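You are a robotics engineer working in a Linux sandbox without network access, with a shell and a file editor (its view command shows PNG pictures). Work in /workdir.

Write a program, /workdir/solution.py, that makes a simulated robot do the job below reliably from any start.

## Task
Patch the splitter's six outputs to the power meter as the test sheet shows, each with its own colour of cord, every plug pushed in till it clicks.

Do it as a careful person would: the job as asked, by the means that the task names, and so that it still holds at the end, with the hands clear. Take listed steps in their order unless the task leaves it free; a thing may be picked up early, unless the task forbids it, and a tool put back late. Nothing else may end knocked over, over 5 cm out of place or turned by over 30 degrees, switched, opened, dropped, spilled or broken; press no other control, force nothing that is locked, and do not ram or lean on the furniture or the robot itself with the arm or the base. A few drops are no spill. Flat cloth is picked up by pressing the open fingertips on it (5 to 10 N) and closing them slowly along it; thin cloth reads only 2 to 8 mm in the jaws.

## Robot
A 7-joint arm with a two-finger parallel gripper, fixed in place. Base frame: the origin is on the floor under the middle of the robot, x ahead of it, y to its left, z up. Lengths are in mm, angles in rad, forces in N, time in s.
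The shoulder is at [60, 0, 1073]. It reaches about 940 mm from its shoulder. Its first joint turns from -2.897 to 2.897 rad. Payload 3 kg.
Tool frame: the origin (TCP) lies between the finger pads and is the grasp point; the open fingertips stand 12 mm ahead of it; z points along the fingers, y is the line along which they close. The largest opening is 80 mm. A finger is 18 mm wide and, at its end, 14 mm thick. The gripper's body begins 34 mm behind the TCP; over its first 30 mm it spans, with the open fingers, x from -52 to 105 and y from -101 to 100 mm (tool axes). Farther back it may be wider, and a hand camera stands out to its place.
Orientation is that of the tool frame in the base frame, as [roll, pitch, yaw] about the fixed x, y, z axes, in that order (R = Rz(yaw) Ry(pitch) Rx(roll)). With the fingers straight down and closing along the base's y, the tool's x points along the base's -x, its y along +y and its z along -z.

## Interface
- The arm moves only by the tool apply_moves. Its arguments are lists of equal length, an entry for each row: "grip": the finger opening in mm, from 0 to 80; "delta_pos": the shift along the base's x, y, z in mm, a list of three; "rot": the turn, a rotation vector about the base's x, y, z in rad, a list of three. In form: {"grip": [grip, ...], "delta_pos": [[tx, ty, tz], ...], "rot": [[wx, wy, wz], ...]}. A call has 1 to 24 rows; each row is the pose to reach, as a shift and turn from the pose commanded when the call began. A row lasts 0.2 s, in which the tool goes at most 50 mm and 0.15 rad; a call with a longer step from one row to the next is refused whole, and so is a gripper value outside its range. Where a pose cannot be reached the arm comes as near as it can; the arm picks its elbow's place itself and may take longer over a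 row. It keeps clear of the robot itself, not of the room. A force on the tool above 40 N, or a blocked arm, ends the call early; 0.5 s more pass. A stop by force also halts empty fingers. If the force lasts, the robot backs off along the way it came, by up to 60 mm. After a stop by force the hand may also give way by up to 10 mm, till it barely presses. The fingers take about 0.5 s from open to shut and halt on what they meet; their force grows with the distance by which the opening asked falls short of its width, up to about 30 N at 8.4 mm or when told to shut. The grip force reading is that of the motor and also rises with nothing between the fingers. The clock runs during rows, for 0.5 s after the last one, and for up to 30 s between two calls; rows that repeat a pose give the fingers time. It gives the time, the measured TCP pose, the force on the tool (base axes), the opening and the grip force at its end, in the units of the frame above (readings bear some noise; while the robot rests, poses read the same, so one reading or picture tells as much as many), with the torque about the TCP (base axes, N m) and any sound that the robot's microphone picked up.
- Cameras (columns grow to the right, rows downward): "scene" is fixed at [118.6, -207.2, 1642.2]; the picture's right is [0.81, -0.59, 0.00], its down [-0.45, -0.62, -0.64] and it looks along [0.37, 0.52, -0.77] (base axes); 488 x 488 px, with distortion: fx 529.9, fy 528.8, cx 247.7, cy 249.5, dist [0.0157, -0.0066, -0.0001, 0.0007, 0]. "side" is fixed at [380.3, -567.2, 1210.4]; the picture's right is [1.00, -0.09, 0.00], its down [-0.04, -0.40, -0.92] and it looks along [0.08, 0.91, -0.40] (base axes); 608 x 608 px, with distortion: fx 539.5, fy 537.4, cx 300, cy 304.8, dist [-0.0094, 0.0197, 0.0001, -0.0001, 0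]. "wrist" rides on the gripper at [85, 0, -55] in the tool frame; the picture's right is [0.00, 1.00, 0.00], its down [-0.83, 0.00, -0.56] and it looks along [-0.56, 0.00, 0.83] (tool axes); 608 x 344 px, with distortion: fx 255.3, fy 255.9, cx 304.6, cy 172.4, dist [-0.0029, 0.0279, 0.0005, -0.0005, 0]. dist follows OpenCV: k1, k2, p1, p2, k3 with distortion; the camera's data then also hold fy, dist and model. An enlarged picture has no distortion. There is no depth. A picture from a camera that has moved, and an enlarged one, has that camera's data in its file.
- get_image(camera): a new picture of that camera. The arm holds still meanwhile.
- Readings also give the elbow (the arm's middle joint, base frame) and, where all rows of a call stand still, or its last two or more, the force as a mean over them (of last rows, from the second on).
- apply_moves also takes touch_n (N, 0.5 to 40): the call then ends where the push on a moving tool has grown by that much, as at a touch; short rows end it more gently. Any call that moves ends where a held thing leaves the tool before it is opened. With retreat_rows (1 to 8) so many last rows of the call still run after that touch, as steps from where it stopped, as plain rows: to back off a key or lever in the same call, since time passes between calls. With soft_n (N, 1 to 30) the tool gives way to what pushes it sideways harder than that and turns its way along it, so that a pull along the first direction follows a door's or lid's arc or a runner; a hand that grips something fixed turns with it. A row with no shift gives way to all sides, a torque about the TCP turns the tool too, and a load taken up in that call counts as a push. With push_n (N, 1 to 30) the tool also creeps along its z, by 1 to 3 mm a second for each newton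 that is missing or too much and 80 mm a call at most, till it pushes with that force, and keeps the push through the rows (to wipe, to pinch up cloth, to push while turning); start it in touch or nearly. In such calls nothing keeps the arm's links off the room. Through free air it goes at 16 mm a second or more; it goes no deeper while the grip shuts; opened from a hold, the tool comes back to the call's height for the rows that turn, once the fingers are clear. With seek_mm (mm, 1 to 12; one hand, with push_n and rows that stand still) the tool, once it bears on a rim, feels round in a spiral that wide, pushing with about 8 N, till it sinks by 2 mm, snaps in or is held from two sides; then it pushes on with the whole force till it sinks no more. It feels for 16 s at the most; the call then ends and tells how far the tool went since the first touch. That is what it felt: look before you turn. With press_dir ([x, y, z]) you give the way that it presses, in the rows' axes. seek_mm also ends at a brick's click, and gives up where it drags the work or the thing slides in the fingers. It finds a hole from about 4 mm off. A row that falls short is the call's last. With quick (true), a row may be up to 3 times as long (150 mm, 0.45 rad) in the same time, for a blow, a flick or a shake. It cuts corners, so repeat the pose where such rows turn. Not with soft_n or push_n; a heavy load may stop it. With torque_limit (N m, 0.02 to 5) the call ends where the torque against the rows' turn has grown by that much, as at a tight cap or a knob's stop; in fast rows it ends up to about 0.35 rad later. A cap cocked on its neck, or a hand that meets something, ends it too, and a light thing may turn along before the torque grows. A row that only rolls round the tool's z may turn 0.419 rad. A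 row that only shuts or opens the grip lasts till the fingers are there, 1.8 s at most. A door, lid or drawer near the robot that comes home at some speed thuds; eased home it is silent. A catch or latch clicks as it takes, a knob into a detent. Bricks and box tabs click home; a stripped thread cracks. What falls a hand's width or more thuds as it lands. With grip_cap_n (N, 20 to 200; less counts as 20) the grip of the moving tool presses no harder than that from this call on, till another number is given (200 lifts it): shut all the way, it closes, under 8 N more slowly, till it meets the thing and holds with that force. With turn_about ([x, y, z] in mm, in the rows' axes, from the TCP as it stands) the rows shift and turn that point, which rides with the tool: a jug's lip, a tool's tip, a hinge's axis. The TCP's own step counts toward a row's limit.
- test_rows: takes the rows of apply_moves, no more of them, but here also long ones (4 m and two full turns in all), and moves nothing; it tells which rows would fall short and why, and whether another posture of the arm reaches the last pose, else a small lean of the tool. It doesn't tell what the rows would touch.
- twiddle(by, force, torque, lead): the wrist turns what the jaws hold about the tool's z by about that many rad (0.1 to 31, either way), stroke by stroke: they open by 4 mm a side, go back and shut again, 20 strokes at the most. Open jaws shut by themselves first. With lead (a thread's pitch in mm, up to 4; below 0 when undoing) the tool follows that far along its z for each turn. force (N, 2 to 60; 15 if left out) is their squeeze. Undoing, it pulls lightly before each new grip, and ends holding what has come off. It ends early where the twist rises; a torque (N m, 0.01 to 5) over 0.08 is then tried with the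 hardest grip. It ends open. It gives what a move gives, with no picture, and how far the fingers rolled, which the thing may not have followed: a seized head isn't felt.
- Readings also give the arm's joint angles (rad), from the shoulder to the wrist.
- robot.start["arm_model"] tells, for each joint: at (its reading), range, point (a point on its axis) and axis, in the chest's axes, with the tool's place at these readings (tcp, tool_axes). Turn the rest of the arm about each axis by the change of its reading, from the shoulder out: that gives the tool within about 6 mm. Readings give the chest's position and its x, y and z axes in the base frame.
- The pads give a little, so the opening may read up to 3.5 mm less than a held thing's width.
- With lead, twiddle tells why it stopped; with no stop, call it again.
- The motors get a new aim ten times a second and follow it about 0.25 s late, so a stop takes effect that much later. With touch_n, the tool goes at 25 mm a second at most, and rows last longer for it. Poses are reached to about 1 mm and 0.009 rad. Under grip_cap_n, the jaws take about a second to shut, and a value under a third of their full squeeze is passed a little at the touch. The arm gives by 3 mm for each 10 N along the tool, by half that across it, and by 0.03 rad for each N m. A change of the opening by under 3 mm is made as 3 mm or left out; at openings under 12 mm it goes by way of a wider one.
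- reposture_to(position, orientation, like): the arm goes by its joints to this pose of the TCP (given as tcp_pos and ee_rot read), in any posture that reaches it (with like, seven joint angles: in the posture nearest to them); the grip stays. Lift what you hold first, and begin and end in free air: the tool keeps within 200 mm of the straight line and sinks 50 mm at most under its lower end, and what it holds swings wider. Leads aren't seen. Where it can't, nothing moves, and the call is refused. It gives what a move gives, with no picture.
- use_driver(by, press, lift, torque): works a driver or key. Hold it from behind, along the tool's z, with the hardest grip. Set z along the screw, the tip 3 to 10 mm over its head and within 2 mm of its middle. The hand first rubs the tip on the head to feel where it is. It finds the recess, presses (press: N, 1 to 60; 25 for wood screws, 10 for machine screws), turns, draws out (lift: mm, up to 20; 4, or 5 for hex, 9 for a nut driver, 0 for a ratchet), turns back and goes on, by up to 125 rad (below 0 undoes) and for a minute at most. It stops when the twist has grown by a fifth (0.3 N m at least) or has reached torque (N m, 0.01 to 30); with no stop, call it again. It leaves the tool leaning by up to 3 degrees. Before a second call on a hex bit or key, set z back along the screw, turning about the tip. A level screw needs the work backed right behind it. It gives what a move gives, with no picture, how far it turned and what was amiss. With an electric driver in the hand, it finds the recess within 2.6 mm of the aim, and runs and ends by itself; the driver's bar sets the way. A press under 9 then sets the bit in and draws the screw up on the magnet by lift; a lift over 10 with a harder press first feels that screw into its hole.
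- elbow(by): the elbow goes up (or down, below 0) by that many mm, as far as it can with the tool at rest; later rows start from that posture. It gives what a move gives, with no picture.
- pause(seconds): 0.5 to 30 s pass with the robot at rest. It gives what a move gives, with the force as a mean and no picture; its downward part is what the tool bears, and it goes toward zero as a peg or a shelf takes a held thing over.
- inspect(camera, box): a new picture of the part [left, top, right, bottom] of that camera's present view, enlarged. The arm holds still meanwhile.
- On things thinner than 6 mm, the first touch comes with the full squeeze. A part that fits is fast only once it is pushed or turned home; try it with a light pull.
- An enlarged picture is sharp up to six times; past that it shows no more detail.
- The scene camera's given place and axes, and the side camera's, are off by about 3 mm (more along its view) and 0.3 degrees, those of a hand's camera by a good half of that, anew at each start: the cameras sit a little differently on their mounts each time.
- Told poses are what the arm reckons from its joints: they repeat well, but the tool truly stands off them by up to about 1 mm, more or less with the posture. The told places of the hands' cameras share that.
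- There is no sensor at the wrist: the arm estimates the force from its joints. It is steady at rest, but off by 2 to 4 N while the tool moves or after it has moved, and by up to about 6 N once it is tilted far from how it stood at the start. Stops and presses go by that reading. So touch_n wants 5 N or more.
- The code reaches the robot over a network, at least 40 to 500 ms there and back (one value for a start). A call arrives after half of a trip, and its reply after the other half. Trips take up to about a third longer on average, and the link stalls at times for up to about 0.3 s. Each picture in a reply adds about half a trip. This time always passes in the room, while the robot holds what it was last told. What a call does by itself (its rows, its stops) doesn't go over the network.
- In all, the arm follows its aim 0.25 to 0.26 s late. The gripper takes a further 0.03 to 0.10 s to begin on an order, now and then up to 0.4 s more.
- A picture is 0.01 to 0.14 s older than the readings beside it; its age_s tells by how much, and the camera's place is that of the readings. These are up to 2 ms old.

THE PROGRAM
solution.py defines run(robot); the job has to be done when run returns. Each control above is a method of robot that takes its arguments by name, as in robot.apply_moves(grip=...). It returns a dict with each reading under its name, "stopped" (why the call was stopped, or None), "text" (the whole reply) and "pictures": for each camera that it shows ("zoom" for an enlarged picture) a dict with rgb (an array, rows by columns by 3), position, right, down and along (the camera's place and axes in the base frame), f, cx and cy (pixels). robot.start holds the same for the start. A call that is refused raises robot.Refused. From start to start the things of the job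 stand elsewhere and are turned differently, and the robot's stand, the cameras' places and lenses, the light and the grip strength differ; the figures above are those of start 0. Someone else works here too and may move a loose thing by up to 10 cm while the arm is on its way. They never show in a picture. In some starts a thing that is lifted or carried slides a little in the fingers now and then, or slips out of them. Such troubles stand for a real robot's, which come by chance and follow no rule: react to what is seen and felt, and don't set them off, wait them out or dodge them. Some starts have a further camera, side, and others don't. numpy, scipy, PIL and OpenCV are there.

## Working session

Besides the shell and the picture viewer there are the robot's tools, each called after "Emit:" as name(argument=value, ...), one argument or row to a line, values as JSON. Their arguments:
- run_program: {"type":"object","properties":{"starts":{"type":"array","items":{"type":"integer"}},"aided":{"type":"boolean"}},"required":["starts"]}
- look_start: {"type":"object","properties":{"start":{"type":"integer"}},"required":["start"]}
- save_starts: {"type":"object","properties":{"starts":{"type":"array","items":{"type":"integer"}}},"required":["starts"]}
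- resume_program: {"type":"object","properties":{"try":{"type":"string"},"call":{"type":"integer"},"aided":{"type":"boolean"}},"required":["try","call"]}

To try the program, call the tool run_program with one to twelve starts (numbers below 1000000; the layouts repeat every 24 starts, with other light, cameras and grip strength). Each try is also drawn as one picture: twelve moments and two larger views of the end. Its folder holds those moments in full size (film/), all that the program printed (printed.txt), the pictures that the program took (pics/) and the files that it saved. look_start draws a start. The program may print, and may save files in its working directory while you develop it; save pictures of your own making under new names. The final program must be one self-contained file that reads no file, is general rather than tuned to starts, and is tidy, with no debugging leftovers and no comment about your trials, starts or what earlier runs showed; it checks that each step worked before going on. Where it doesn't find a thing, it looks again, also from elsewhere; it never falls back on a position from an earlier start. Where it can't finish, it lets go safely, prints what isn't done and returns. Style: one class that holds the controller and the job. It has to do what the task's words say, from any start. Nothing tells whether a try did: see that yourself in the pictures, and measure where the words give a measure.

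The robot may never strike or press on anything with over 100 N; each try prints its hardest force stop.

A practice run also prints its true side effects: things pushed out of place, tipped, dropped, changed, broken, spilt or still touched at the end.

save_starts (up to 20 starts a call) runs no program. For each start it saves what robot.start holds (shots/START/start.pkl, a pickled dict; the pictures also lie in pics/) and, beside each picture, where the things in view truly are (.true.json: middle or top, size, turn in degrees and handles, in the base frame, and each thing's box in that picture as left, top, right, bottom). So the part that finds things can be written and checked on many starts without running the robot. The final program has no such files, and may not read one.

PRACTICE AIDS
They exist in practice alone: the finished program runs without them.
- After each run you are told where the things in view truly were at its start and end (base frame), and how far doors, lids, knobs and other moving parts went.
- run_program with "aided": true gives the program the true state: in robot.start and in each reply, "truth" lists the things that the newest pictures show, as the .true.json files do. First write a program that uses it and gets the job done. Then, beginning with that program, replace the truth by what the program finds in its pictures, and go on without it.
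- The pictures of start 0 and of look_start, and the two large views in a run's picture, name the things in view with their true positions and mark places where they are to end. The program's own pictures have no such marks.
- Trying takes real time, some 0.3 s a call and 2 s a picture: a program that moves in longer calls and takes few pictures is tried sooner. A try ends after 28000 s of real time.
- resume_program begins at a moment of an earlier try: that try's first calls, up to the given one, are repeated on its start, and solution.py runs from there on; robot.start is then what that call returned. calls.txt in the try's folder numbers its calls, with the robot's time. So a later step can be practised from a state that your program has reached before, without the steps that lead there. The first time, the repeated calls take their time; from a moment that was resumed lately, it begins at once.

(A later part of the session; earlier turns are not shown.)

```bash
cd /workdir; ls; wc -l main.py; sed -n 1,420p main.py
```

```text
boxes.pkl
col.py
exp.py
fit.py
geo.py
kin.py
lib.py
main.py
mont.py
off.py
pics
rows.py
runs
sh.py
shots
solution.py
start0
stats.py
t1.py
v
1063 main.py
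"""Patch the splitter's six outputs to the power meter as the test sheet shows.

Everything is seen with the wrist camera. The hand's attitude is a heading (the way the fingers
lean, with the camera trailing) and a lean from the vertical. Units are mm, rad and N.
"""
from types import SimpleNamespace

import cv2
import numpy as np
from scipy.ndimage import map_coordinates
from scipy.optimize import linear_sum_assignment, minimize
from scipy.spatial.transform import Rotation

UP = np.array([0.0, 0.0, 1.0])


class Patcher:
    # The splitter and the meter.
    BOX_WIDTH, BOX_DEPTH, BOX_HEIGHT = 260.0, 170.0, 111.0
    PITCH, SOCKET_HEIGHT, SOCKET_DEPTH = 38.0, 42.0, 7.7
    PROUD_LIMIT = 15.0      # how far a box may stand ahead of its neighbour before the hand meets it
    NUDGE_LIMIT = 42.0      # how far a box's middle may be moved to make room

    # The cords: hue in degrees, its tolerance, and the chroma of a plug against the table.
    COLOURS = {'red': (3, 8, 0.70), 'orange': (23, 8, 0.80), 'brown': (24, 10, 0.33),
               'yellow': (44, 9, 0.62), 'green': (133, 25, 0.40), 'blue': (215, 25, 0.50)}
    PLUG_HALF_LENGTH, PLUG_AXIS = 25.0, 4.0
    CORD_SPAN = 520.0

    # The hand and the arm.
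    LEAN = np.radians(27)   # the camera clears the table and the hand clears a box's upper edge
    CAMERA = np.array([85.0, 0.0, -55.0])
    CAMERA_PITCH = np.radians(34)
    PAD_EDGE = np.array([9.0, 0.0, 12.0])
    OPENING = 20.0
    OVER_CORDS = 3.7        # fingertips this far above the table pass over a cord
    TRAVEL_HEIGHT, CARRY_HEIGHT = 140.0, 90.0
    STIFFNESS = 2.4
    SHOULDER = np.array([60.0, 0.0, 1073.0])
    WRIST_REACH = 700.0

    def __init__(self, robot):
        self.robot = robot
        self.note(robot.start)
        self.grip = 80.0
        self.gains = None           # white balance
        self.mount = np.zeros(3)    # error of the camera's place, in the tool frame
        self.table = None
        self.boxes = []             # the splitter, then the meter
        self.sheet = {}             # colour -> (splitter socket, meter socket)
        self.loose = []             # plugs last seen lying on the table
        self.plugged = set()        # (colour, index of the box)
        self.area = None            # outline of the table that is known to bear things
        self.hull = self.hand_points()

    # ------------------------------------------------------------------ geometry

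    @staticmethod
    def ahead(heading):
        return np.stack([np.cos(heading), np.sin(heading), np.zeros_like(heading)], -1)

    @staticmethod
    def right(heading):
        return np.stack([np.sin(heading), -np.cos(heading), np.zeros_like(heading)], -1)

    @staticmethod
    def wrap(angle, low=-np.pi):
        return (angle - low) % (2 * np.pi) + low

    @staticmethod
    def attitude(heading, lean):
        return Rotation.from_euler('xyz', [np.pi, lean, heading + np.pi])

    @staticmethod
    def tip_drop(lean):
        """How far the fingers' lowest edge lies below the TCP."""
        return 12 * np.cos(lean) + 9 * abs(np.sin(lean))

    def azimuth(self, point):
        return np.arctan2(point[1] - self.SHOULDER[1], point[0] - self.SHOULDER[0])

    def radius(self, point):
        return np.linalg.norm((point - self.SHOULDER)[:2])

    def at_height(self, point, height):
        return np.array([point[0], point[1], self.table + height])

    def socket(self, box, index):
        return box.centre + self.right(box.heading) * self.PITCH * (index - 2.5)

    def work_heading(self):
        return np.arctan2(*sum(self.ahead(box.heading) for box in self.boxes)[1::-1])

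    def work_point(self, back, across):
        """A point of the table, that far in front of the boxes and to the right of their middle."""
        heading = self.work_heading()
        middle = (self.boxes[0].centre + self.boxes[1].centre) / 2
        return self.at_height(middle - self.ahead(heading) * back + self.right(heading) * across, 0)

    @staticmethod
    def hand_points():
        """Points on the outline of the fingers, the hand, its camera and the wrist (tool frame)."""
        points = [(x, y, z) for x in (-9, 9) for y, z in ((-24, 12), (24, 12), (-36, -30), (36, -30))]
        for y in np.linspace(-101, 101, 15):
            taper = 7 if abs(y) > 95 else 0
            points += [(side * (x - taper), y, z) for side in (-1, 1)
                       for x, z in ((18, -34), (28, -60), (31, -100))]
        points += [(x, y, z) for y in (-15, 15) for x, z in ((-52, -43), (-52, -83), (89, -34), (106, -59))]
        for angle in np.linspace(0, 2 * np.pi, 12, endpoint=False):
            points += [(r * np.cos(angle), r * np.sin(angle), z) for r, z in ((48, -115), (100, -190))]
        return np.array(points, float)

    def box_gap(self, points):
        """Level distance of points from the boxes; the strip beside the boxes counts as taken too."""
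        gaps = []
        for box, outward in zip(self.boxes, (-1, 1)):
            offset = points - box.centre
            front = -offset @ self.ahead(box.heading)
            across = offset @ self.right(box.heading) * outward
            beside = np.abs(across) - self.BOX_WIDTH / 2
            gaps.append(np.where(beside > 0, np.hypot(beside, np.maximum(front, 0)), front))
            gaps.append(np.where(across > 0, front + 35, np.inf))
        return np.min(gaps, axis=0)

    def clearance(self, pos, heading, lean):
        """The least distance between the boxes and the hand in that pose."""
        points = pos + self.attitude(heading, lean).apply(self.hull)
        low = points[points[:, 2] < self.table + self.BOX_HEIGHT + 3]
        return self.box_gap(low).min() if len(low) else np.inf

    def in_reach(self, pos, heading, lean):
        """Whether the wrist can stand where that pose needs it."""
        axis = self.attitude(heading, lean).apply(UP)
        flange = pos - 207 * axis - self.SHOULDER
        wrist = np.hypot(flange @ axis, np.linalg.norm(np.cross(flange, axis)) - 88)
        turn = self.wrap(heading - self.azimuth(pos), np.radians(-125))
        return wrist < self.WRIST_REACH and self.radius(pos) > 220 and turn < np.radians(170)

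    # ------------------------------------------------------------------ moving

    def note(self, reply):
        self.reply = reply
        self.pos = np.array(reply['tcp_pos'], float)
        self.rot = Rotation.from_euler('xyz', reply['ee_rot'])
        self.force = np.array(reply['force'], float)
        _, left, along = self.rot.as_matrix().T
        self.heading = np.arctan2(-left[0], left[1])
        self.lean = np.arctan2(along @ self.ahead(self.heading), -along[2])

    def rows(self, shifts, turns=None, **options):
        shifts = np.array(shifts, float)
        turns = np.zeros_like(shifts) if turns is None else np.array(turns)
        self.note(self.robot.apply_moves(grip=[self.grip] * len(shifts), delta_pos=shifts.tolist(),
                                         rot=turns.tolist(), **options))

    def turn_between(self, start, start_heading, end, end_heading):
        """The change of heading between two poses, the way round that the wrist allows."""
        low = np.radians(-160)
        swing = self.wrap(self.azimuth(end) - self.azimuth(start))
        return (swing + self.wrap(end_heading - self.azimuth(end), low)
                - self.wrap(start_heading - self.azimuth(start), low))

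    def move(self, pos, heading=None, lean=None, step=45.0, **options):
        """Go in a straight line; tells whether the hand got there."""
        heading = self.heading if heading is None else heading
        lean = self.lean if lean is None else lean
        start, start_heading, start_lean = self.pos, self.heading, self.lean
        turn = self.turn_between(start, start_heading, pos, heading)
        count = int(max(np.linalg.norm(pos - start) / step, np.hypot(turn, lean - start_lean) / 0.13)) + 1
        shares = np.append(np.arange(1, count + 1) / count, 1)
        for part in np.array_split(shares, (len(shares) + 19) // 20):
            places = start + np.outer(part, pos - start)
            turns = [(self.attitude(start_heading + share * turn, start_lean + share * (lean - start_lean))
                      * self.rot.inv()).as_rotvec() for share in part]
            aim = Rotation.from_rotvec(turns[-1]) * self.rot
            self.rows(places - self.pos, turns, **options)
            if (self.reply['stopped'] or np.linalg.norm(places[-1] - self.pos) > 4
                    or (aim * self.rot.inv()).magnitude() > 0.02):
                return False
        return True

    def settle(self, pos, heading, lean, tolerance=0.6):
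        """Go there and work off what is left of the error."""
        for _ in range(4):
            if not self.move(pos, heading, lean, step=25) and self.reply['stopped']:
                return False
            if np.abs(pos - self.pos).max() <= tolerance:
                break
        return np.linalg.norm(pos - self.pos) < 2.5

    def drag(self, pos, heading=None, lean=None):
        """Move with a cord in tow; gives up if it pulls back or the plug is lost."""
        heading = self.heading if heading is None else heading
        lean = self.lean if lean is None else lean
        rest = self.force
        for _ in range(3):
            if self.move(pos, heading, lean, step=20, touch_n=8):
                return True
            if not self.reply['stopped'] or 'force' not in self.reply['stopped']:
                return False
            if np.linalg.norm(self.force - rest) > 6:
                return False
        return False

        self.grip = opening
        self.rows(np.zeros((4, 3)))
        return self.reply['grip_width']

    def rise(self):
        """Go straight up till the hand is above the boxes."""
        if self.table is not None and self.pos[2] < self.table + self.TRAVEL_HEIGHT - 5:
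            self.move(self.at_height(self.pos, self.TRAVEL_HEIGHT))

    def reposture(self, heading):
        """Unwind the arm above the middle of the work, ready for that heading."""
        self.rise()
        home = self.work_point(200, 0) + UP * 280
        home[:2] = self.SHOULDER[:2] + 430 * self.ahead(self.azimuth(home))[:2]
        self.move(home)
        turn = self.wrap(heading - self.azimuth(home), np.radians(-160))
        like = [self.azimuth(home) - 0.4 * turn, 0.3, 0.4 * turn, 2.2, 0.0, 0.7, -0.85 * turn]
        try:
            self.note(self.robot.reposture_to(position=home.tolist(), like=like, orientation=self.attitude(
                heading, np.radians(10)).as_euler('xyz').tolist()))
        except self.robot.Refused:
            pass

    def travel(self, pos, heading, lean):
        """Take the empty hand to a pose above the boxes."""
        self.rise()
        if self.move(pos, heading, lean) or self.move(pos, heading, lean):
            return True
        if len(self.boxes) < 2:
            return False
        self.reposture(heading)
        return self.move(pos, heading, lean)

    def can_follow(self, poses):
        """Whether the arm gets through these poses (position, heading, lean) from its posture."""
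        pos, heading, lean = self.pos, self.heading, self.lean
        shifts, turns = [], []
        for end, end_heading, end_lean in poses:
            turn = self.turn_between(pos, heading, end, end_heading)
            for share in (0.5, 1.0):
                shifts.append((pos + share * (end - pos) - self.pos).tolist())
                turns.append((self.attitude(heading + share * turn, lean + share * (end_lean - lean))
                              * self.rot.inv()).as_rotvec().tolist())
            pos, heading, lean = end, end_heading, end_lean
        answer = self.robot.test_rows(grip=[self.grip] * len(shifts), delta_pos=shifts, rot=turns)
        return 'would fall short' not in answer

    def come_over(self, pos, heading, lean, then=()):
        """Stand above a pose, in a posture that reaches it and the poses after it."""
        above = self.at_height(pos, self.TRAVEL_HEIGHT)
        path = [(pos, heading, lean), *then]
        if self.travel(above, heading, lean) and self.can_follow(path):
            return True
        self.reposture(heading)
        return self.move(above, heading, lean) and self.can_follow(path)

    def lower(self, pos, heading, lean, lift=0.0):
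        """Bring the fingertips down on the table, or to that far above it; returns their height."""
        floor = self.tip_drop(lean)
        self.move(self.at_height(pos, floor + 16), heading, lean, step=30)
        self.settle(self.at_height(pos, floor + 11), heading, lean, 0.8)
        if lift:
            self.move(self.at_height(pos, floor + lift), heading, lean, step=2, touch_n=6)
        else:
            self.move(self.at_height(pos, floor - 5), heading, lean, step=2, touch_n=5)
        return self.pos[2] - floor - self.table

    # ------------------------------------------------------------------ pictures

    def picture(self, box=None):
        """A white-balanced picture of the wrist camera, or of a part of its view, with its geometry."""
        if box is None:
            data = self.robot.get_image(camera='wrist')['pictures']['wrist']
        else:
            data = self.robot.inspect(camera='wrist', box=[int(edge) for edge in box])['pictures']['zoom']
        return self.develop(data)

    def develop(self, data):
        rgb = np.asarray(data['rgb'], np.float32)
        grey = rgb.mean(2)
        plain = (grey >= np.percentile(grey, 55)) & (np.ptp(rgb, axis=2) < 0.25 * grey) & (rgb.max(2) < 250)
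        white = np.median(rgb[plain], axis=0) if plain.any() else np.full(3, grey.max())
        gains = white.mean() / white if self.gains is None else self.gains
        u, _, v = np.linalg.svd(np.array([data['right'], data['down'], data['along']], float))
        return SimpleNamespace(
            rgb=rgb * np.float32(gains * 180 / white.mean()), gains=gains, axes=u @ v,
            eye=np.array(data['position'], float) + self.rot.apply(self.mount),
            matrix=np.array([[data['f'], 0, data['cx']], [0, data.get('fy', data['f']), data['cy']], [0, 0, 1.0]]),
            dist=np.array(data.get('dist', np.zeros(5)), float))

    @staticmethod
    def project(view, points):
        local = (points - view.eye) @ view.axes.T
        depth = np.maximum(local[..., 2], 1.0)
        x, y = local[..., 0] / depth, local[..., 1] / depth
        k1, k2, p1, p2, _ = view.dist
        square = np.minimum(x * x + y * y, 2.5)
        scale = 1 + k1 * square + k2 * square ** 2
        u = x * scale + 2 * p1 * x * y + p2 * (square + 2 * x * x)
        v = y * scale + 2 * p2 * x * y + p1 * (square + 2 * y * y)
        return np.stack([u, v], -1) * np.diag(view.matrix)[:2] + view.matrix[:2, 2]

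    @staticmethod
    def rays(view, pixels):
        flat = cv2.undistortPoints(np.array(pixels, float).reshape(-1, 1, 2), view.matrix, view.dist)[:, 0]
        return np.c_[flat, np.ones(len(flat))] @ view.axes

    @staticmethod
    def sample(image, pixels):
        return map_coordinates(image, [pixels[..., 1], pixels[..., 0]], order=1)

    def rectify(self, view, image, origin, across, down, size):
        """Resample an image of the view on a plane grid of size (columns, rows)."""
        columns, rows = np.meshgrid(np.arange(size[0]), np.arange(size[1]))
        pixels = self.project(view, origin + columns[..., None] * across + rows[..., None] * down)
        return cv2.remap(image, pixels.astype(np.float32), None, cv2.INTER_LINEAR)

    def aim_at(self, point, height, heading):
        """Put the camera that far above a point, or as near as it gets, and take a picture."""
        reach = np.clip(self.radius(point) - 20, 270, 650)
        eye = self.SHOULDER + self.ahead(self.azimuth(point)) * reach
        eye[2] = point[2] + height
        lean = np.arctan2((point - eye) @ self.ahead(heading), height) - self.CAMERA_PITCH + np.radians(6)
        lean = max(lean, np.radians(-30))
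        self.grip = 80.0
        self.travel(eye - self.attitude(heading, lean).apply(self.CAMERA), heading, lean)
        return self.picture()

    def calibrate_mount(self):
        """Find how the camera sits on its mount from where it sees the shut fingertips."""
        self.set_grip(0.0)
        view = self.picture([254, 215, 356, 285])
        edge = self.pos + self.rot.apply(self.PAD_EDGE)
        across, along = self.rot.apply([0, 0.1, 0]), self.rot.apply([0, 0, -0.1])
        grey = self.rectify(view, view.rgb.mean(2), edge - 150 * across - 80 * along, across, along, (301, 201))
        grey = cv2.GaussianBlur(grey, (0, 0), 2)
        dark = np.median(grey[140:190, 110:190])
        pads = grey < dark + 0.35 * (np.median(grey[:20]) - dark)
        pads = cv2.morphologyEx(pads.astype(np.uint8), cv2.MORPH_OPEN, np.ones((25, 25), np.uint8))
        labels = cv2.connectedComponents(pads)[1]
        pads = labels == labels[185, 150]
        row = np.median(pads[:, 115:186].argmax(0))
        band = pads[int(row) + 10:int(row) + 50]
        column = np.median(band.argmax(1) + 300 - band[:, ::-1].argmax(1)) / 2
        sight = (self.PAD_EDGE - self.CAMERA) / np.linalg.norm(self.PAD_EDGE - self.CAMERA)
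        error = -np.array([0, (column - 150) / 10, -(row - 80) / 10])
        error -= sight * (error @ sight)
        print('pads', np.round([column, row, np.median(band.sum(1))], 1), 'mount', error.round(2))
        if np.linalg.norm(error) < 5 and 120 < np.median(band.sum(1)) < 200:
            self.mount = error

    # ------------------------------------------------------------------ the boxes

    @staticmethod
    def greenness(view):
        red, green, blue = view.rgb.transpose(2, 0, 1)
        return np.clip(green - np.maximum(red, blue), -3, 40)

    def fit_row(self, view, centre, heading, free_height=False):
        """Fit the six green socket frames to a picture, beginning at a guess."""
        across, up = (grid.ravel() for grid in np.meshgrid(np.arange(-14.5, 15), np.arange(-10.5, 11)))
        frame = ((abs(across) < 11) & (abs(up) < 5)) | ((abs(across) < 8) & (abs(up) < 7.5))
        frame &= (abs(across) > 5.5) | (abs(up) > 5)
        weights = np.tile(frame / frame.sum() - ~frame / (~frame).sum(), 6) / 6
        across = (across + self.PITCH * (np.arange(6)[:, None] - 2.5)).ravel()
        up = np.tile(up, 6)
        green = self.greenness(view)
        guess = np.array([centre[0], centre[1], 100 * heading, centre[2]])[:4 if free_height else 3]
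        scale = view.matrix[0, 0] / np.linalg.norm(centre - view.eye)

        def place(values):
            return np.array([values[0], values[1], values[3] if free_height else centre[2]])

        def misfit(values):
            points = place(values) + np.outer(across, self.right(values[2] / 100)) + np.outer(up, UP)
            return -weights @ self.sample(image, self.project(view, points))

        for blur in (3.0, 0.6):
            image = cv2.GaussianBlur(green, (0, 0), max(blur * scale, 0.6))
            simplex = np.vstack([guess, guess + np.eye(len(guess)) * blur * 1.5])
            result = minimize(misfit, guess, method='Nelder-Mead',
                              options={'initial_simplex': simplex, 'xatol': 0.03, 'fatol': 0.003})
            guess = result.x
        box = SimpleNamespace(centre=place(guess), heading=guess[2] / 100, score=-result.fun)
        between = np.array([self.socket(box, index + 0.5) for index in range(5)])
        box.light = np.median(self.sample(view.rgb.mean(2), self.project(view, between)))
        return box

    def find_rows(self, view):
        """Rows of six sockets in a picture; their pitch gives their distance."""
        green = self.greenness(view)
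        spots = cv2.GaussianBlur(green, (0, 0), 2.5) - cv2.GaussianBlur(green, (0, 0), 6)
        rows, columns = np.nonzero(spots == cv2.dilate(spots, np.ones((7, 7), np.uint8)))
        strongest = np.argsort(-spots[rows, columns])[:150]
        rays = self.rays(view, np.c_[columns, rows][strongest])
        rays = rays[rays[:, 2] < -0.2]
        rays /= -rays[:, 2:]
        first, last = (index.ravel() for index in np.indices((len(rays), len(rays))))
        span = rays[last] - rays[first]
        drop = 5 * self.PITCH / np.maximum(np.linalg.norm(span, axis=1), 1e-6)
        heading = np.arctan2(span[:, 0], -span[:, 1])
        centre = view.eye + (rays[first] + rays[last]) / 2 * drop[:, None]
        facing = np.sum((centre - view.eye) * self.ahead(heading), 1)
        keep = (drop > 120) & (drop < 650) & (facing > 0.25 * drop)
        if self.table is not None:
            keep &= abs(centre[:, 2] - self.table - self.SOCKET_HEIGHT) < 0.12 * drop
        centre, heading = centre[keep], heading[keep]
        stations = self.PITCH * np.arange(-3, 3.1, 0.5)[:, None] + np.outer(np.arange(13) % 2, [-6, 0, 6])
        points = centre[:, None, None] + stations[None, :, :, None] * self.right(heading)[:, None, None]
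        level = self.sample(cv2.GaussianBlur(green, (0, 0), 1.2), self.project(view, points)).mean(2)
        contrast = np.sqrt(np.maximum(level[:, 1::2] - np.maximum(level[:, :-1:2], level[:, 2::2]), 0))
        score = contrast.mean(1) + np.sort(contrast, 1)[:, 1]
        found = []
        for index in np.argsort(-score)[:12]:
            if score[index] > 3.5 and all(self.rows_apart(view, centre[index], box.centre) for box in found):
```

```bash
cd /workdir; sed -n 420,900p main.py
```

```text
            if score[index] > 3.5 and all(self.rows_apart(view, centre[index], box.centre) for box in found):
                found.append(self.fit_row(view, centre[index], heading[index], free_height=True))
        return [box for box in found if box.score > 3]

    @staticmethod
    def rows_apart(view, one, other):
        """Whether two row centres lie on clearly different lines of sight."""
        one, other = one - view.eye, other - view.eye
        return np.linalg.norm(np.cross(one, other)) / np.linalg.norm(one) > 130

    def face_view(self, box):
        """A close picture of a box's front."""
        self.grip = 80.0
        self.travel(box.centre - self.ahead(box.heading) * 85 + UP * 100, box.heading, np.radians(15))
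        return self.picture()

    def measure_box(self, guess, free_height=False):
        """Measure a box from close by; None if its sockets are not there."""
        view = self.face_view(guess)
        guesses = [guess, *self.find_rows(view)]
        if not free_height:
            guesses = [SimpleNamespace(centre=np.append(box.centre[:2], guess.centre[2]), heading=box.heading)
                       for box in guesses]
        fits = [self.fit_row(view, box.centre, box.heading, free_height) for box in guesses
                if np.linalg.norm(box.centre - guess.centre) < 150]
        box = max(fits, key=lambda fit: fit.score)
        box.view = view
        return box if box.score > 7 else None

    def locate_boxes(self):
        """Look round from above for the two boxes, beginning where the scene camera points."""
        scene = self.robot.start['pictures']['scene']
        drop = scene['position'][2] - (self.SHOULDER[2] - 300)
        middle = self.azimuth(np.array(scene['position']) - np.array(scene['along']) * drop / scene['along'][2])
        found = []
        for offset, reach in ((0, 400), (0.35, 330), (-0.35, 330), (0, 500), (0.9, 400), (-0.9, 400)):
            start, swing = self.azimuth(self.pos), self.wrap(middle + offset - self.azimuth(self.pos))
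            for share in np.linspace(0, 1, int(abs(swing) / 0.7) + 2)[1:]:
                azimuth = start + share * swing
                self.move(self.SHOULDER + self.ahead(azimuth) * reach + UP * 50, azimuth, 0.0)
            view = self.picture()
            if self.gains is None:
                self.gains = view.gains
                self.calibrate_mount()
            for guess in self.find_rows(view):
                if any(np.linalg.norm(guess.centre - box.centre) < 200 for box in found):
                    continue
                box = self.measure_box(guess, free_height=True)
                if box is not None:
                    found.append(box)
                    self.table = np.mean([box.centre[2] for box in found]) - self.SOCKET_HEIGHT
            if len(found) >= 2:
                self.boxes = sorted(sorted(found, key=lambda box: -box.score)[:2], key=lambda box: box.light)
                for box in self.boxes:
                    box.origin = self.box_middle(box)
                    print('box', box.centre.round(1), np.degrees(box.heading).round(1), round(box.score, 1))
                return
        raise RuntimeError('the splitter and the meter were not found')

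    def update_box(self, box, fit):
        box.centre, box.heading = fit.centre, fit.heading

    def box_middle(self, box):
        return box.centre + self.ahead(box.heading) * self.BOX_DEPTH / 2

    def proudness(self, box, neighbour):
        """How far the neighbour stands ahead of a box's front, within the hand's width of its sockets."""
        front = neighbour.centre + np.outer(np.linspace(-0.5, 0.5, 66) * self.BOX_WIDTH,
                                            self.right(neighbour.heading)) - box.centre
        near = abs(front @ self.right(box.heading)) < 2.5 * self.PITCH + 106
        return np.max(-front[near] @ self.ahead(box.heading), initial=-np.inf)

    def plan_nudge(self, box, neighbour):
        """Where to push a box's front, and how far, to line it up with the least shift of its middle."""
        inward = np.sign((neighbour.centre - box.centre) @ self.right(box.heading))
        plans = []
        for across in inward * self.PITCH * np.arange(-1, 4):
            arm = self.right(box.heading) * across
            for push in np.arange(3.0, 70.0, 2.0):
                heading = box.heading + push * across / (134 ** 2 + across ** 2)
                moved = SimpleNamespace(heading=heading, centre=(
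                    box.centre + arm + self.ahead(box.heading) * push - self.right(heading) * across))
                shift = np.linalg.norm(self.box_middle(moved) - box.origin)
                proud = max(self.proudness(neighbour, moved), self.proudness(moved, neighbour))
                if shift < self.NUDGE_LIMIT:
                    plans.append((10 * max(proud - self.PROUD_LIMIT + 4, 0) + shift, across, push))
        return min(plans)[1:] if plans else None

    def make_room(self):
        """Ease a box back where it would keep the hand from its neighbour's inner sockets."""
        for _ in range(3):
            box, neighbour = max((self.boxes, self.boxes[::-1]), key=lambda pair: self.proudness(*pair[::-1]))
            proud = self.proudness(neighbour, box)
            plan = self.plan_nudge(box, neighbour) if proud > self.PROUD_LIMIT else None
            print('proud', round(proud, 1), plan, np.linalg.norm(self.box_middle(box) - box.origin).round(1))
            if plan is None:
                return
            across, push = plan
            forward = self.ahead(box.heading)
            touch = box.centre + self.right(box.heading) * across - forward * 14 + UP * 22
            self.grip = 0.0
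            if not self.come_over(touch - forward * 30, box.heading, self.LEAN):
                return
            self.move(touch - forward * 30)
            self.move(touch + forward * 5, step=3, touch_n=5)
            self.move(self.pos + forward * (push + 7), step=2, touch_n=32)
            self.move(self.pos - forward * 40)
            guess = SimpleNamespace(centre=box.centre + forward * push / 2, heading=box.heading)
            fit = self.measure_box(guess)
            if fit is None:
                raise RuntimeError('a box was lost from sight')
            self.update_box(box, fit)

    # ------------------------------------------------------------------ the test sheet

    def read_sheet(self):
        self.grip = 80.0
        self.travel(self.work_point(210, 0) + UP * 430, self.work_heading(), np.radians(40))
        self.picture()
        self.sheet = {'blue': (0, 2), 'orange': (1, 0), 'green': (2, 4), 'brown': (3, 1), 'red': (4, 5),
                      'yellow': (5, 3)}

    # ------------------------------------------------------------------ cords on the table

    def tints(self, rgb):
        """How well each pixel, given against the table's white, matches each colour of cord."""
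        red, green, blue = np.moveaxis(rgb, -1, 0)
        hue = np.degrees(np.arctan2(0.866 * (green - blue), red - (green + blue) / 2))
        chroma = np.ptp(rgb, axis=-1)
        tints = {colour: np.minimum(chroma / full, 1) * np.exp(-0.5 * (((hue - mid + 180) % 360 - 180) / width) ** 2)
                 for colour, (mid, width, full) in self.COLOURS.items()}
        bright = np.clip((chroma / np.maximum(1.03 - rgb.min(-1), 0.05) - 0.62) / 0.25, 0, 1)
        tints['orange'] *= bright
        tints['brown'] *= 1 - bright
        return tints

    def open_view(self, view):
        """Mask of the picture that the fingers, the boxes and the seated plugs leave free."""
        half = self.reply['grip_width'] / 2
        solids = [self.pos + self.rot.apply([(x, side * (half + y), z) for x in (-12, 12) for y, z in (
            (-2, 14), (17, 14), (-2, -30), (30, -30))]) for side in (-1, 1)]
        for box in self.boxes:
            solids.append(np.array([self.at_height(
                box.centre + self.right(box.heading) * side * (self.BOX_WIDTH / 2 + 2) + self.ahead(box.heading) * deep,
                high) for side in (-1, 1) for deep in (-2, self.BOX_DEPTH) for high in (8, self.BOX_HEIGHT + 2)]))
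        for colour, index in self.plugged:
            box = self.boxes[index]
            solids.append(np.array([
                self.socket(box, self.sheet[colour][index]) + self.right(box.heading) * side
                - self.ahead(box.heading) * out + UP * high for side in (-8, 8) for out in (0, 42) for high in (-7, 7)]))
        mask = np.ones(view.rgb.shape[:2], np.uint8)
        for solid in solids:
            corners = np.clip(self.project(view, solid), -5000, 5000).astype(np.int32)
            cv2.fillConvexPoly(mask, cv2.convexHull(corners), 0)
        return mask.astype(np.float32)

    def chart(self, view, centre, half):
        """A plan of the table round a point, a pixel to the millimetre, sorted by colour of cord."""
        origin = self.at_height(centre - half, self.PLUG_AXIS)
        grid = (origin, np.eye(3)[0], np.eye(3)[1], (2 * half, 2 * half))
        seen = self.rectify(view, self.open_view(view), *grid) > 0.99
        rgb = cv2.GaussianBlur(self.rectify(view, view.rgb, *grid), (0, 0), 0.6)
        grey = np.where(seen, rgb.mean(2), 180)
        white = cv2.medianBlur(np.clip(grey * 0.8, 30, 255).astype(np.uint8), 35) / np.float32(0.8)
        rgb = np.where(seen[..., None], rgb / white[..., None], 1).astype(np.float32)
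        tints = self.tints(rgb)
        wires = np.max(list(tints.values()), axis=0) > 0.25
        return SimpleNamespace(origin=origin, eye=view.eye, rgb=rgb, seen=seen, white=white, tints=tints, wires=wires)

    def read_chart(self, chart, layer, points):
        return self.sample(layer.astype(np.float32, copy=False), (points - chart.origin)[..., :2])

    def match_plug(self, chart, colour, centre, heading):
        """Match a plug's coloured outline near a point; returns the likeness and the best centre."""
        forward, right = self.ahead(heading), self.right(heading)
        sight = (centre - chart.eye) / (chart.eye[2] - centre[2])
        slant = np.array([sight @ forward, sight @ right])
        template = np.zeros((4 * 23, 4 * 67), np.uint8)
        for outline, half_height in ((((-3, 4.5), (17, 4.5)), 4), (((-25, 2), (-3, 3.5)), 1), (((-40, 1.5), (-25, 1.5)), 0)):
            corners = [np.array([along + 35.5, side * wide + 11.5]) + level * half_height * slant
                       for along, wide in outline for side in (-1, 1) for level in (-1, 1)]
            cv2.fillConvexPoly(template, cv2.convexHull(np.round(np.array(corners) * 4 - 0.5).astype(np.int32)), 255)
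        template = cv2.GaussianBlur(cv2.resize(template, (67, 23), interpolation=cv2.INTER_AREA) / np.float32(255),
                                    (0, 0), 0.9)
        corner = centre - forward * 51 - right * 16 - chart.origin
        patch = cv2.warpAffine(chart.tints[colour], np.c_[forward[:2], right[:2], corner[:2]], (99, 33),
                               flags=cv2.INTER_LINEAR | cv2.WARP_INVERSE_MAP)
        likeness = np.nan_to_num(cv2.matchTemplate(patch, template, cv2.TM_CCOEFF_NORMED))
        row, column = np.unravel_index(likeness.argmax(), likeness.shape)
        return likeness[row, column], centre + forward * (column - 16) + right * (row - 5)

    def find_plugs(self, chart):
        """The plugs that lie in a chart."""
        plugs = []
        for colour, tint in chart.tints.items():
            solid = cv2.GaussianBlur(tint, (0, 0), 3.5)
            rows, columns = np.nonzero((solid > 0.4) & (solid == cv2.dilate(solid, np.ones((19, 19), np.uint8))))
            for index in np.argsort(-solid[rows, columns])[:14]:
                centre = chart.origin + [columns[index], rows[index], 0]
                heading = 0.0
                for turns in (np.arange(0, 360, 10), np.arange(-6, 7, 2), (-1, 0, 1)):
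                    fits = [(*self.match_plug(chart, colour, centre, heading + turn), heading + turn)
                            for turn in np.radians(turns)]
                    likeness, centre, heading = max(fits, key=lambda fit: fit[0])
                plug = SimpleNamespace(colour=colour, centre=centre, heading=self.wrap(heading), likeness=likeness)
                body = self.read_chart(chart, tint, self.patch(centre, heading, (0, 14), (0, 2))).mean()
                nose = self.read_chart(chart, tint, self.patch(centre, heading, (21, 26), (0, 2))).mean()
                around = self.patch(centre, heading, (-22, 26), (0, 7))
                if (likeness > 0.68 and body > 0.4 and nose < 0.6 * body
                        and self.read_chart(chart, chart.seen, around).mean() > 0.9
                        and self.read_chart(chart, chart.white, around).mean() > 90):
                    plugs.append(plug)
        return self.distinct(plugs)

    def patch(self, centre, heading, along, across):
        """Points a millimetre apart within a range along a line and a range on both sides of it."""
        sides = np.arange(across[0], across[1] + 0.5)
        along, across = np.meshgrid(np.arange(along[0], along[1] + 0.5), np.append(-sides[::-1], sides))
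        return centre + along[..., None] * self.ahead(heading) + across[..., None] * self.right(heading)

    def distinct(self, plugs):
        """The best sighting of each plug, and no more plugs of a colour than are loose."""
        kept = []
        for plug in sorted(plugs, key=lambda plug: -plug.likeness):
            alike = [other for other in kept if other.colour == plug.colour]
            if (len(alike) < len(self.open_ends(plug.colour))
                    and all(np.linalg.norm(plug.centre - other.centre) > 25 for other in alike)
                    and all(np.linalg.norm(plug.centre - other.centre) > 6 for other in kept)):
                kept.append(plug)
        return kept

    def open_ends(self, colour):
        return [index for index in (0, 1) if (colour, index) not in self.plugged]

    def trace(self, chart, plug, length=200):
        """Follow a cord from its plug: (distance, point, heading towards the plug) every 5 mm."""
        tint = cv2.GaussianBlur(chart.tints[plug.colour], (0, 0), 0.8)
        points = plug.centre - np.outer(np.arange(5, 26, 5), self.ahead(plug.heading))
        paths, headings, scores = points[None], np.full((1, 5), plug.heading), np.zeros(1)
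        bends = np.radians(np.arange(-18, 19, 6))
        for _ in range(5, length // 5):
            heading = (headings[:, -1:] + bends).ravel()
            parent = np.repeat(np.arange(len(paths)), len(bends))
            point = paths[parent, -1] - 5 * self.ahead(heading)
            score = (scores[:, None] - 1.5 * bends ** 2).ravel() + self.read_chart(chart, tint, point)
            order = np.argsort(-score)
            cells = np.round(np.c_[point[order, :2], heading[order] * 8])
            best = order[np.sort(np.unique(cells, axis=0, return_index=True)[1])[:80]]
            paths = np.concatenate([paths[parent[best]], point[best, None]], 1)
            headings, scores = np.c_[headings[parent[best]], heading[best]], score[best]
        support = self.read_chart(chart, tint, paths[0]) > 0.12
        count = np.cumsum(np.where(support, 1, -1)).argmax() + 1
        smooth = np.convolve(np.pad(headings[0], (1, 2), mode='edge'), np.ones(4) / 4, 'valid')
        return [(5.0 * (index + 1), paths[0, index], smooth[index]) for index in range(count)]

    def survey(self, close=False):
        """Look over the table in front of the boxes for loose plugs."""
        if close:
            stations = [(back, across) for back in (90, 260) for across in (-390, -130, 130, 390)]
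        else:
            stations = [(170, across) for across in (-270, 0, 270)]
        plugs = []
        for back, across in stations:
            point = self.work_point(back, across)
            view = self.aim_at(point, 250 if close else 350, self.work_heading() + (0.4 if close else 0))
            plugs += self.find_plugs(self.chart(view, point, 260 if close else 340))
        self.loose = self.distinct(plugs)
        if self.area is None:
            corners = [self.socket(box, index) for box in self.boxes for index in (-1, 6)]
            corners += [self.work_point(230, across) for across in (-200, 200)] + [plug.centre for plug in self.loose]
            self.area = cv2.convexHull(np.float32(corners)[:, :2].copy())
        print('survey', [(plug.colour, *plug.centre[:2].round().tolist(), round(np.degrees(plug.heading)),
                          round(float(plug.likeness), 2)) for plug in self.loose])

    def examine(self, expected):
        """Look closely at a plug; returns it with its surroundings, or None if it is not there."""
        chart = self.chart(self.aim_at(expected.centre, 250, self.work_heading()), expected.centre, 240)
        plugs = self.find_plugs(chart)
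        elsewhere = [plug for plug in self.loose if plug is not expected
                     and self.read_chart(chart, chart.seen, self.patch(plug.centre, plug.heading, (-50, 50), (0, 30))).min() < 0.5
                     and all(other.colour != plug.colour or np.linalg.norm(other.centre - plug.centre) > 60
                             for other in plugs)]
        self.loose = self.distinct(plugs + elsewhere)
        alike = [plug for plug in plugs if plug.colour == expected.colour and any(plug is kept for kept in self.loose)]
        if not alike:
            return None
        plug = min(alike, key=lambda plug: np.linalg.norm(plug.centre - expected.centre))
        if np.linalg.norm(plug.centre - expected.centre) > 45:
            return None
        plug.chart, plug.cord = chart, self.trace(chart, plug)
        plug.others = self.foreign(chart, plug)
        plug.neighbours = [other for other in self.loose if other is not plug]
        return plug

    def foreign(self, chart, plug):
        """The chart's cords and plugs, less this plug and the start of its cord."""
        own = np.zeros(chart.wires.shape, np.uint8)
        line = np.array([plug.centre] + [point for _, point, _ in plug.cord])
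        cv2.polylines(own, [np.round(line - chart.origin)[:, :2].astype(np.int32)], False, 1, 7)
        body = self.patch(plug.centre, plug.heading, (-18, 22), (0, 7)).reshape(-1, 3)
        cv2.fillConvexPoly(own, cv2.convexHull(np.round(body - chart.origin)[:, :2].astype(np.int32)), 1)
        return (chart.wires & (own == 0)).astype(np.float32)

    # ------------------------------------------------------------------ freeing a plug

    def clutter(self, plug, centre, heading, along, across):
        """Area of other cords within a patch on each side of a line."""
        values = self.read_chart(plug.chart, plug.others, self.patch(centre, heading, along, across))
        return values[:len(values) // 2].sum(), values[len(values) // 2:].sum()

    def meets_plug(self, plug, centre, heading):
        """Whether the fingers or the camera would come down on another plug."""
        for other in plug.neighbours:
            offset = other.centre + np.outer(np.arange(-20, 26, 5), self.ahead(other.heading)) - centre
            along, across = offset @ self.ahead(heading), abs(offset @ self.right(heading))
            if np.any((along > -12) & (along < 18) & (across < 29)) or np.any((abs(along + 97) < 20) & (across < 19)):
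                return True
        return False

    def accessible(self, point, heading, lean=LEAN, margin=5.0):
        pos = self.at_height(point, self.tip_drop(lean))
        return self.in_reach(pos, heading, lean) and self.clearance(pos, heading, lean) > margin

    def is_crossed(self, plug):
        """Whether another cord runs over or under the plug's body."""
        return min(self.clutter(plug, plug.centre, plug.heading, (-12, 26), (8, 12))) > 5

    def is_crowded(self, plug):
        return sum(self.clutter(plug, plug.centre, plug.heading, (-10, 8), (8, 25))) > 6

    def choose_hold(self, plug):
        """The best place to take a plug or its cord for laying it elsewhere."""
        holds = []
        options = [(-3.0, plug.centre + self.ahead(plug.heading) * 3, plug.heading)] + plug.cord[2:22]
        for distance, point, heading in options:
            if distance < 0:
                cost = 70 if self.is_crossed(plug) else 0
            else:
                cost = 20 + distance / 3 + min(6 * sum(self.clutter(plug, point, heading, (-9, 7), (3, 23))), 90)
            for facing, lean, extra in ((heading, self.LEAN, 0), (heading + np.pi, np.radians(8), 30)):
                if self.accessible(point, facing, lean):
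                    holds.append(SimpleNamespace(
                        distance=distance, point=point, heading=facing, lean=lean, along=heading,
                        cost=cost + extra + 80 * self.meets_plug(plug, point, facing)))
        return min(holds, key=lambda hold: hold.cost, default=None)

    def choose_spot(self, plug, hold):
        """A clear place and heading for a plug, which the hand reaches both to lay and to take it."""
        chart = plug.chart
        room = cv2.distanceTransform((chart.seen & (plug.others == 0)).astype(np.uint8), cv2.DIST_L2, 3)
        shifts = np.stack(np.meshgrid(np.arange(-160, 161, 10), np.arange(-160, 161, 10), 0), -1).reshape(-1, 3)
        anchors = [self.socket(self.boxes[index], self.sheet[colour][index])
                   for colour, index in self.plugged if colour == plug.colour]
        spots = []
        for heading in self.work_heading() + np.radians(np.arange(-90, 91, 15)):
            turn = self.wrap(heading - hold.along)
            outline = np.array([self.ahead(heading) * along + self.right(heading) * across
                                for along in (-14, -3, 8, 20, 30) for across in (-20, -10, 0, 10, 20)])
            free = self.read_chart(chart, room, (plug.centre + shifts)[:, None] + outline).min(1)
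            pull = shifts @ self.ahead(hold.along)
            costs = (np.linalg.norm(shifts, axis=1) / 4 + np.maximum(pull, 0) / 2 + 25 * abs(turn)
                     + 12 * np.maximum(12 - free, 0) + 100 * (free < 3) + 60 * (np.linalg.norm(shifts, axis=1) < 35))
            spots += [(cost, plug.centre + shift, heading, turn) for cost, shift in zip(costs, shifts)]
        for _, centre, heading, turn in sorted(spots, key=lambda spot: spot[0]):
            hand = centre - self.ahead(heading) * hold.distance
            if (cv2.pointPolygonTest(self.area, (centre[0], centre[1]), True) > 0 and self.radius(centre) < 790
                    and all(np.linalg.norm(centre - anchor) < self.CORD_SPAN for anchor in anchors)
                    and self.box_gap(centre[None])[0] > 95 and self.accessible(centre, heading, margin=20)
                    and self.accessible(hand, hold.heading + turn, hold.lean, 10)):
                return hand, hold.heading + turn
        return None

    def relay(self, plug, hold):
        """Lay a plug in a clear place."""
        spot = self.choose_spot(plug, hold)
        if spot is None:
            return False
        hand, heading = spot
        floor = self.tip_drop(hold.lean)
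        print('relay', plug.colour, hold.distance, round(hold.cost), hand.round(), round(np.degrees(heading)))
        self.grip = self.OPENING if hold.distance < 0 else 16.0
        if not self.come_over(self.at_height(hold.point, floor), hold.heading, hold.lean,
                              [(self.at_height(hand, floor + 5), heading, hold.lean)]):
            return False
        self.lower(hold.point, hold.heading, hold.lean, self.OVER_CORDS if hold.distance < 0 else 0)
        self.set_grip(0.0)
        back = self.pos - self.ahead(hold.along) * (35 if self.is_crossed(plug) else 5)
        if self.clearance(back, hold.heading, hold.lean) < 3:
            back = self.pos
        path = [(back + UP * 6, hold.heading), (self.at_height((back + hand) / 2, floor + 30), None),
                (self.at_height(hand, floor + 22), heading)]
        for pos, facing in path:
            if facing is None:
                facing = hold.heading + self.wrap(heading - hold.heading) / 2
            if self.clearance(pos, facing, hold.lean) < 3 or not self.drag(pos, facing):
                break
        self.put_down()
        plug.centre = self.at_height(self.pos, self.PLUG_AXIS) + self.ahead(
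            hold.along + self.heading - hold.heading) * hold.distance
        return True

    def put_down(self):
        """Lower what the fingers hold to the table, let go and rise."""
        if self.clearance(self.at_height(self.pos, 20), self.heading, self.lean) > 2:
            self.move(self.at_height(self.pos, self.tip_drop(self.lean) + 5), step=6, touch_n=7)
        self.set_grip(self.OPENING)
        self.rise()

    def rake(self, plug):
        """Hook the shut fingertips behind a cord that lies against a box and draw it out."""
        box = min(self.boxes, key=lambda box: np.linalg.norm(box.centre - plug.centre))
        line = [(-7.0, plug.centre + self.ahead(plug.heading) * 7, plug.heading)] + plug.cord
        points = np.array([point for _, point, _ in line])
        widths = np.array([4.5 if distance < 5 else 3.0 if distance < 25 else 1.5 for distance, _, _ in line])
        floor = self.tip_drop(self.LEAN)
        options = []
        for distance, point, _ in line:
            heading = min(self.boxes, key=lambda box: np.linalg.norm(box.centre - point)).heading
            forward = self.ahead(heading)
            beside = abs((points - point) @ self.right(heading)) < 17
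            edge = np.max(((points - point) @ forward + widths)[beside])
            for gap in (8, 5, 2.5, -3):
                pos = self.at_height(point + forward * (edge + gap + 2.6), floor)
                if (edge < 25 and self.in_reach(pos, heading, self.LEAN)
                        and self.clearance(pos, heading, self.LEAN) > 1.5):
                    cost = abs(distance - 55) + {8: 0, 5: 10, 2.5: 45, -3: 150 + 3 * abs(distance + 7)}[gap]
                    options.append((cost, distance, gap, pos, heading))
                    break
        if not options:
            return False
        _, distance, gap, pos, heading = min(options, key=lambda option: option[0])
        front = (box.centre - pos) @ self.ahead(box.heading)
        stroke = np.clip(135 - front + max(distance - 55, 0) / 2, 45, 150) if gap > 0 else 30
        end = pos - self.ahead(heading) * stroke
        print('rake', plug.colour, distance, gap, round(front), round(stroke))
        self.grip = 0.0
        if not self.come_over(pos, heading, self.LEAN, [(end, heading, self.LEAN)]):
            return False
        height = self.lower(pos, heading, self.LEAN)
        if height > 1.8:
            self.rows([-UP * 1.0] * 2)
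            self.rows(np.outer(np.arange(1, 9), -self.ahead(heading) * 2.5))
            height = self.lower(self.pos + self.ahead(heading) * 12, heading, self.LEAN) if False else height
        self.drag(self.at_height(end, floor + min(height, 1.0) + 0.6))
        self.move(self.pos + self.ahead(heading) * 4 + UP * 12)
        self.rise()
        plug.centre = plug.centre - self.ahead(heading) * stroke * 0.7
        return True

    # ------------------------------------------------------------------ plugging in

    def holding(self):
        return 6.8 < self.reply['grip_width'] < 9.4

    def pick(self, plug, high, then):
        """Take a plug by its body; returns where its nose is from the TCP (ahead, down), or None."""
        offset = 1.5 if high else 0.0
        point = plug.centre + self.ahead(plug.heading) * offset
        self.grip = self.OPENING
        if not self.come_over(self.at_height(point, self.tip_drop(self.LEAN)), plug.heading, self.LEAN, then):
            return None
        height = self.lower(point, plug.heading, self.LEAN, self.OVER_CORDS if high else 0)
        ground = self.table + (height if abs(height) < 1.8 and not high else 0)
        width = self.set_grip(0.0) if height < self.OVER_CORDS + 1.6 else 0
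        print('pick', plug.colour, 'high' if high else 'deep', round(height, 1), width)
        if not width or not self.holding():
            self.set_grip(self.OPENING)
            self.rise()
            return None
        return SimpleNamespace(
            nose=self.PLUG_HALF_LENGTH - (self.pos - plug.centre) @ self.ahead(plug.heading),
            drop=self.pos[2] - ground - self.PLUG_AXIS)

    def staging(self, box, index):
        return self.at_height(self.socket(box, index) - self.ahead(box.heading) * 70, self.CARRY_HEIGHT)

    def carry(self, box, index):
        """Bring the held plug in front of its socket."""
        goal = self.staging(box, index)
        start = self.at_height(self.pos, 55)
        if self.clearance(start - self.ahead(self.heading) * 15, self.heading, self.LEAN) > 5:
```

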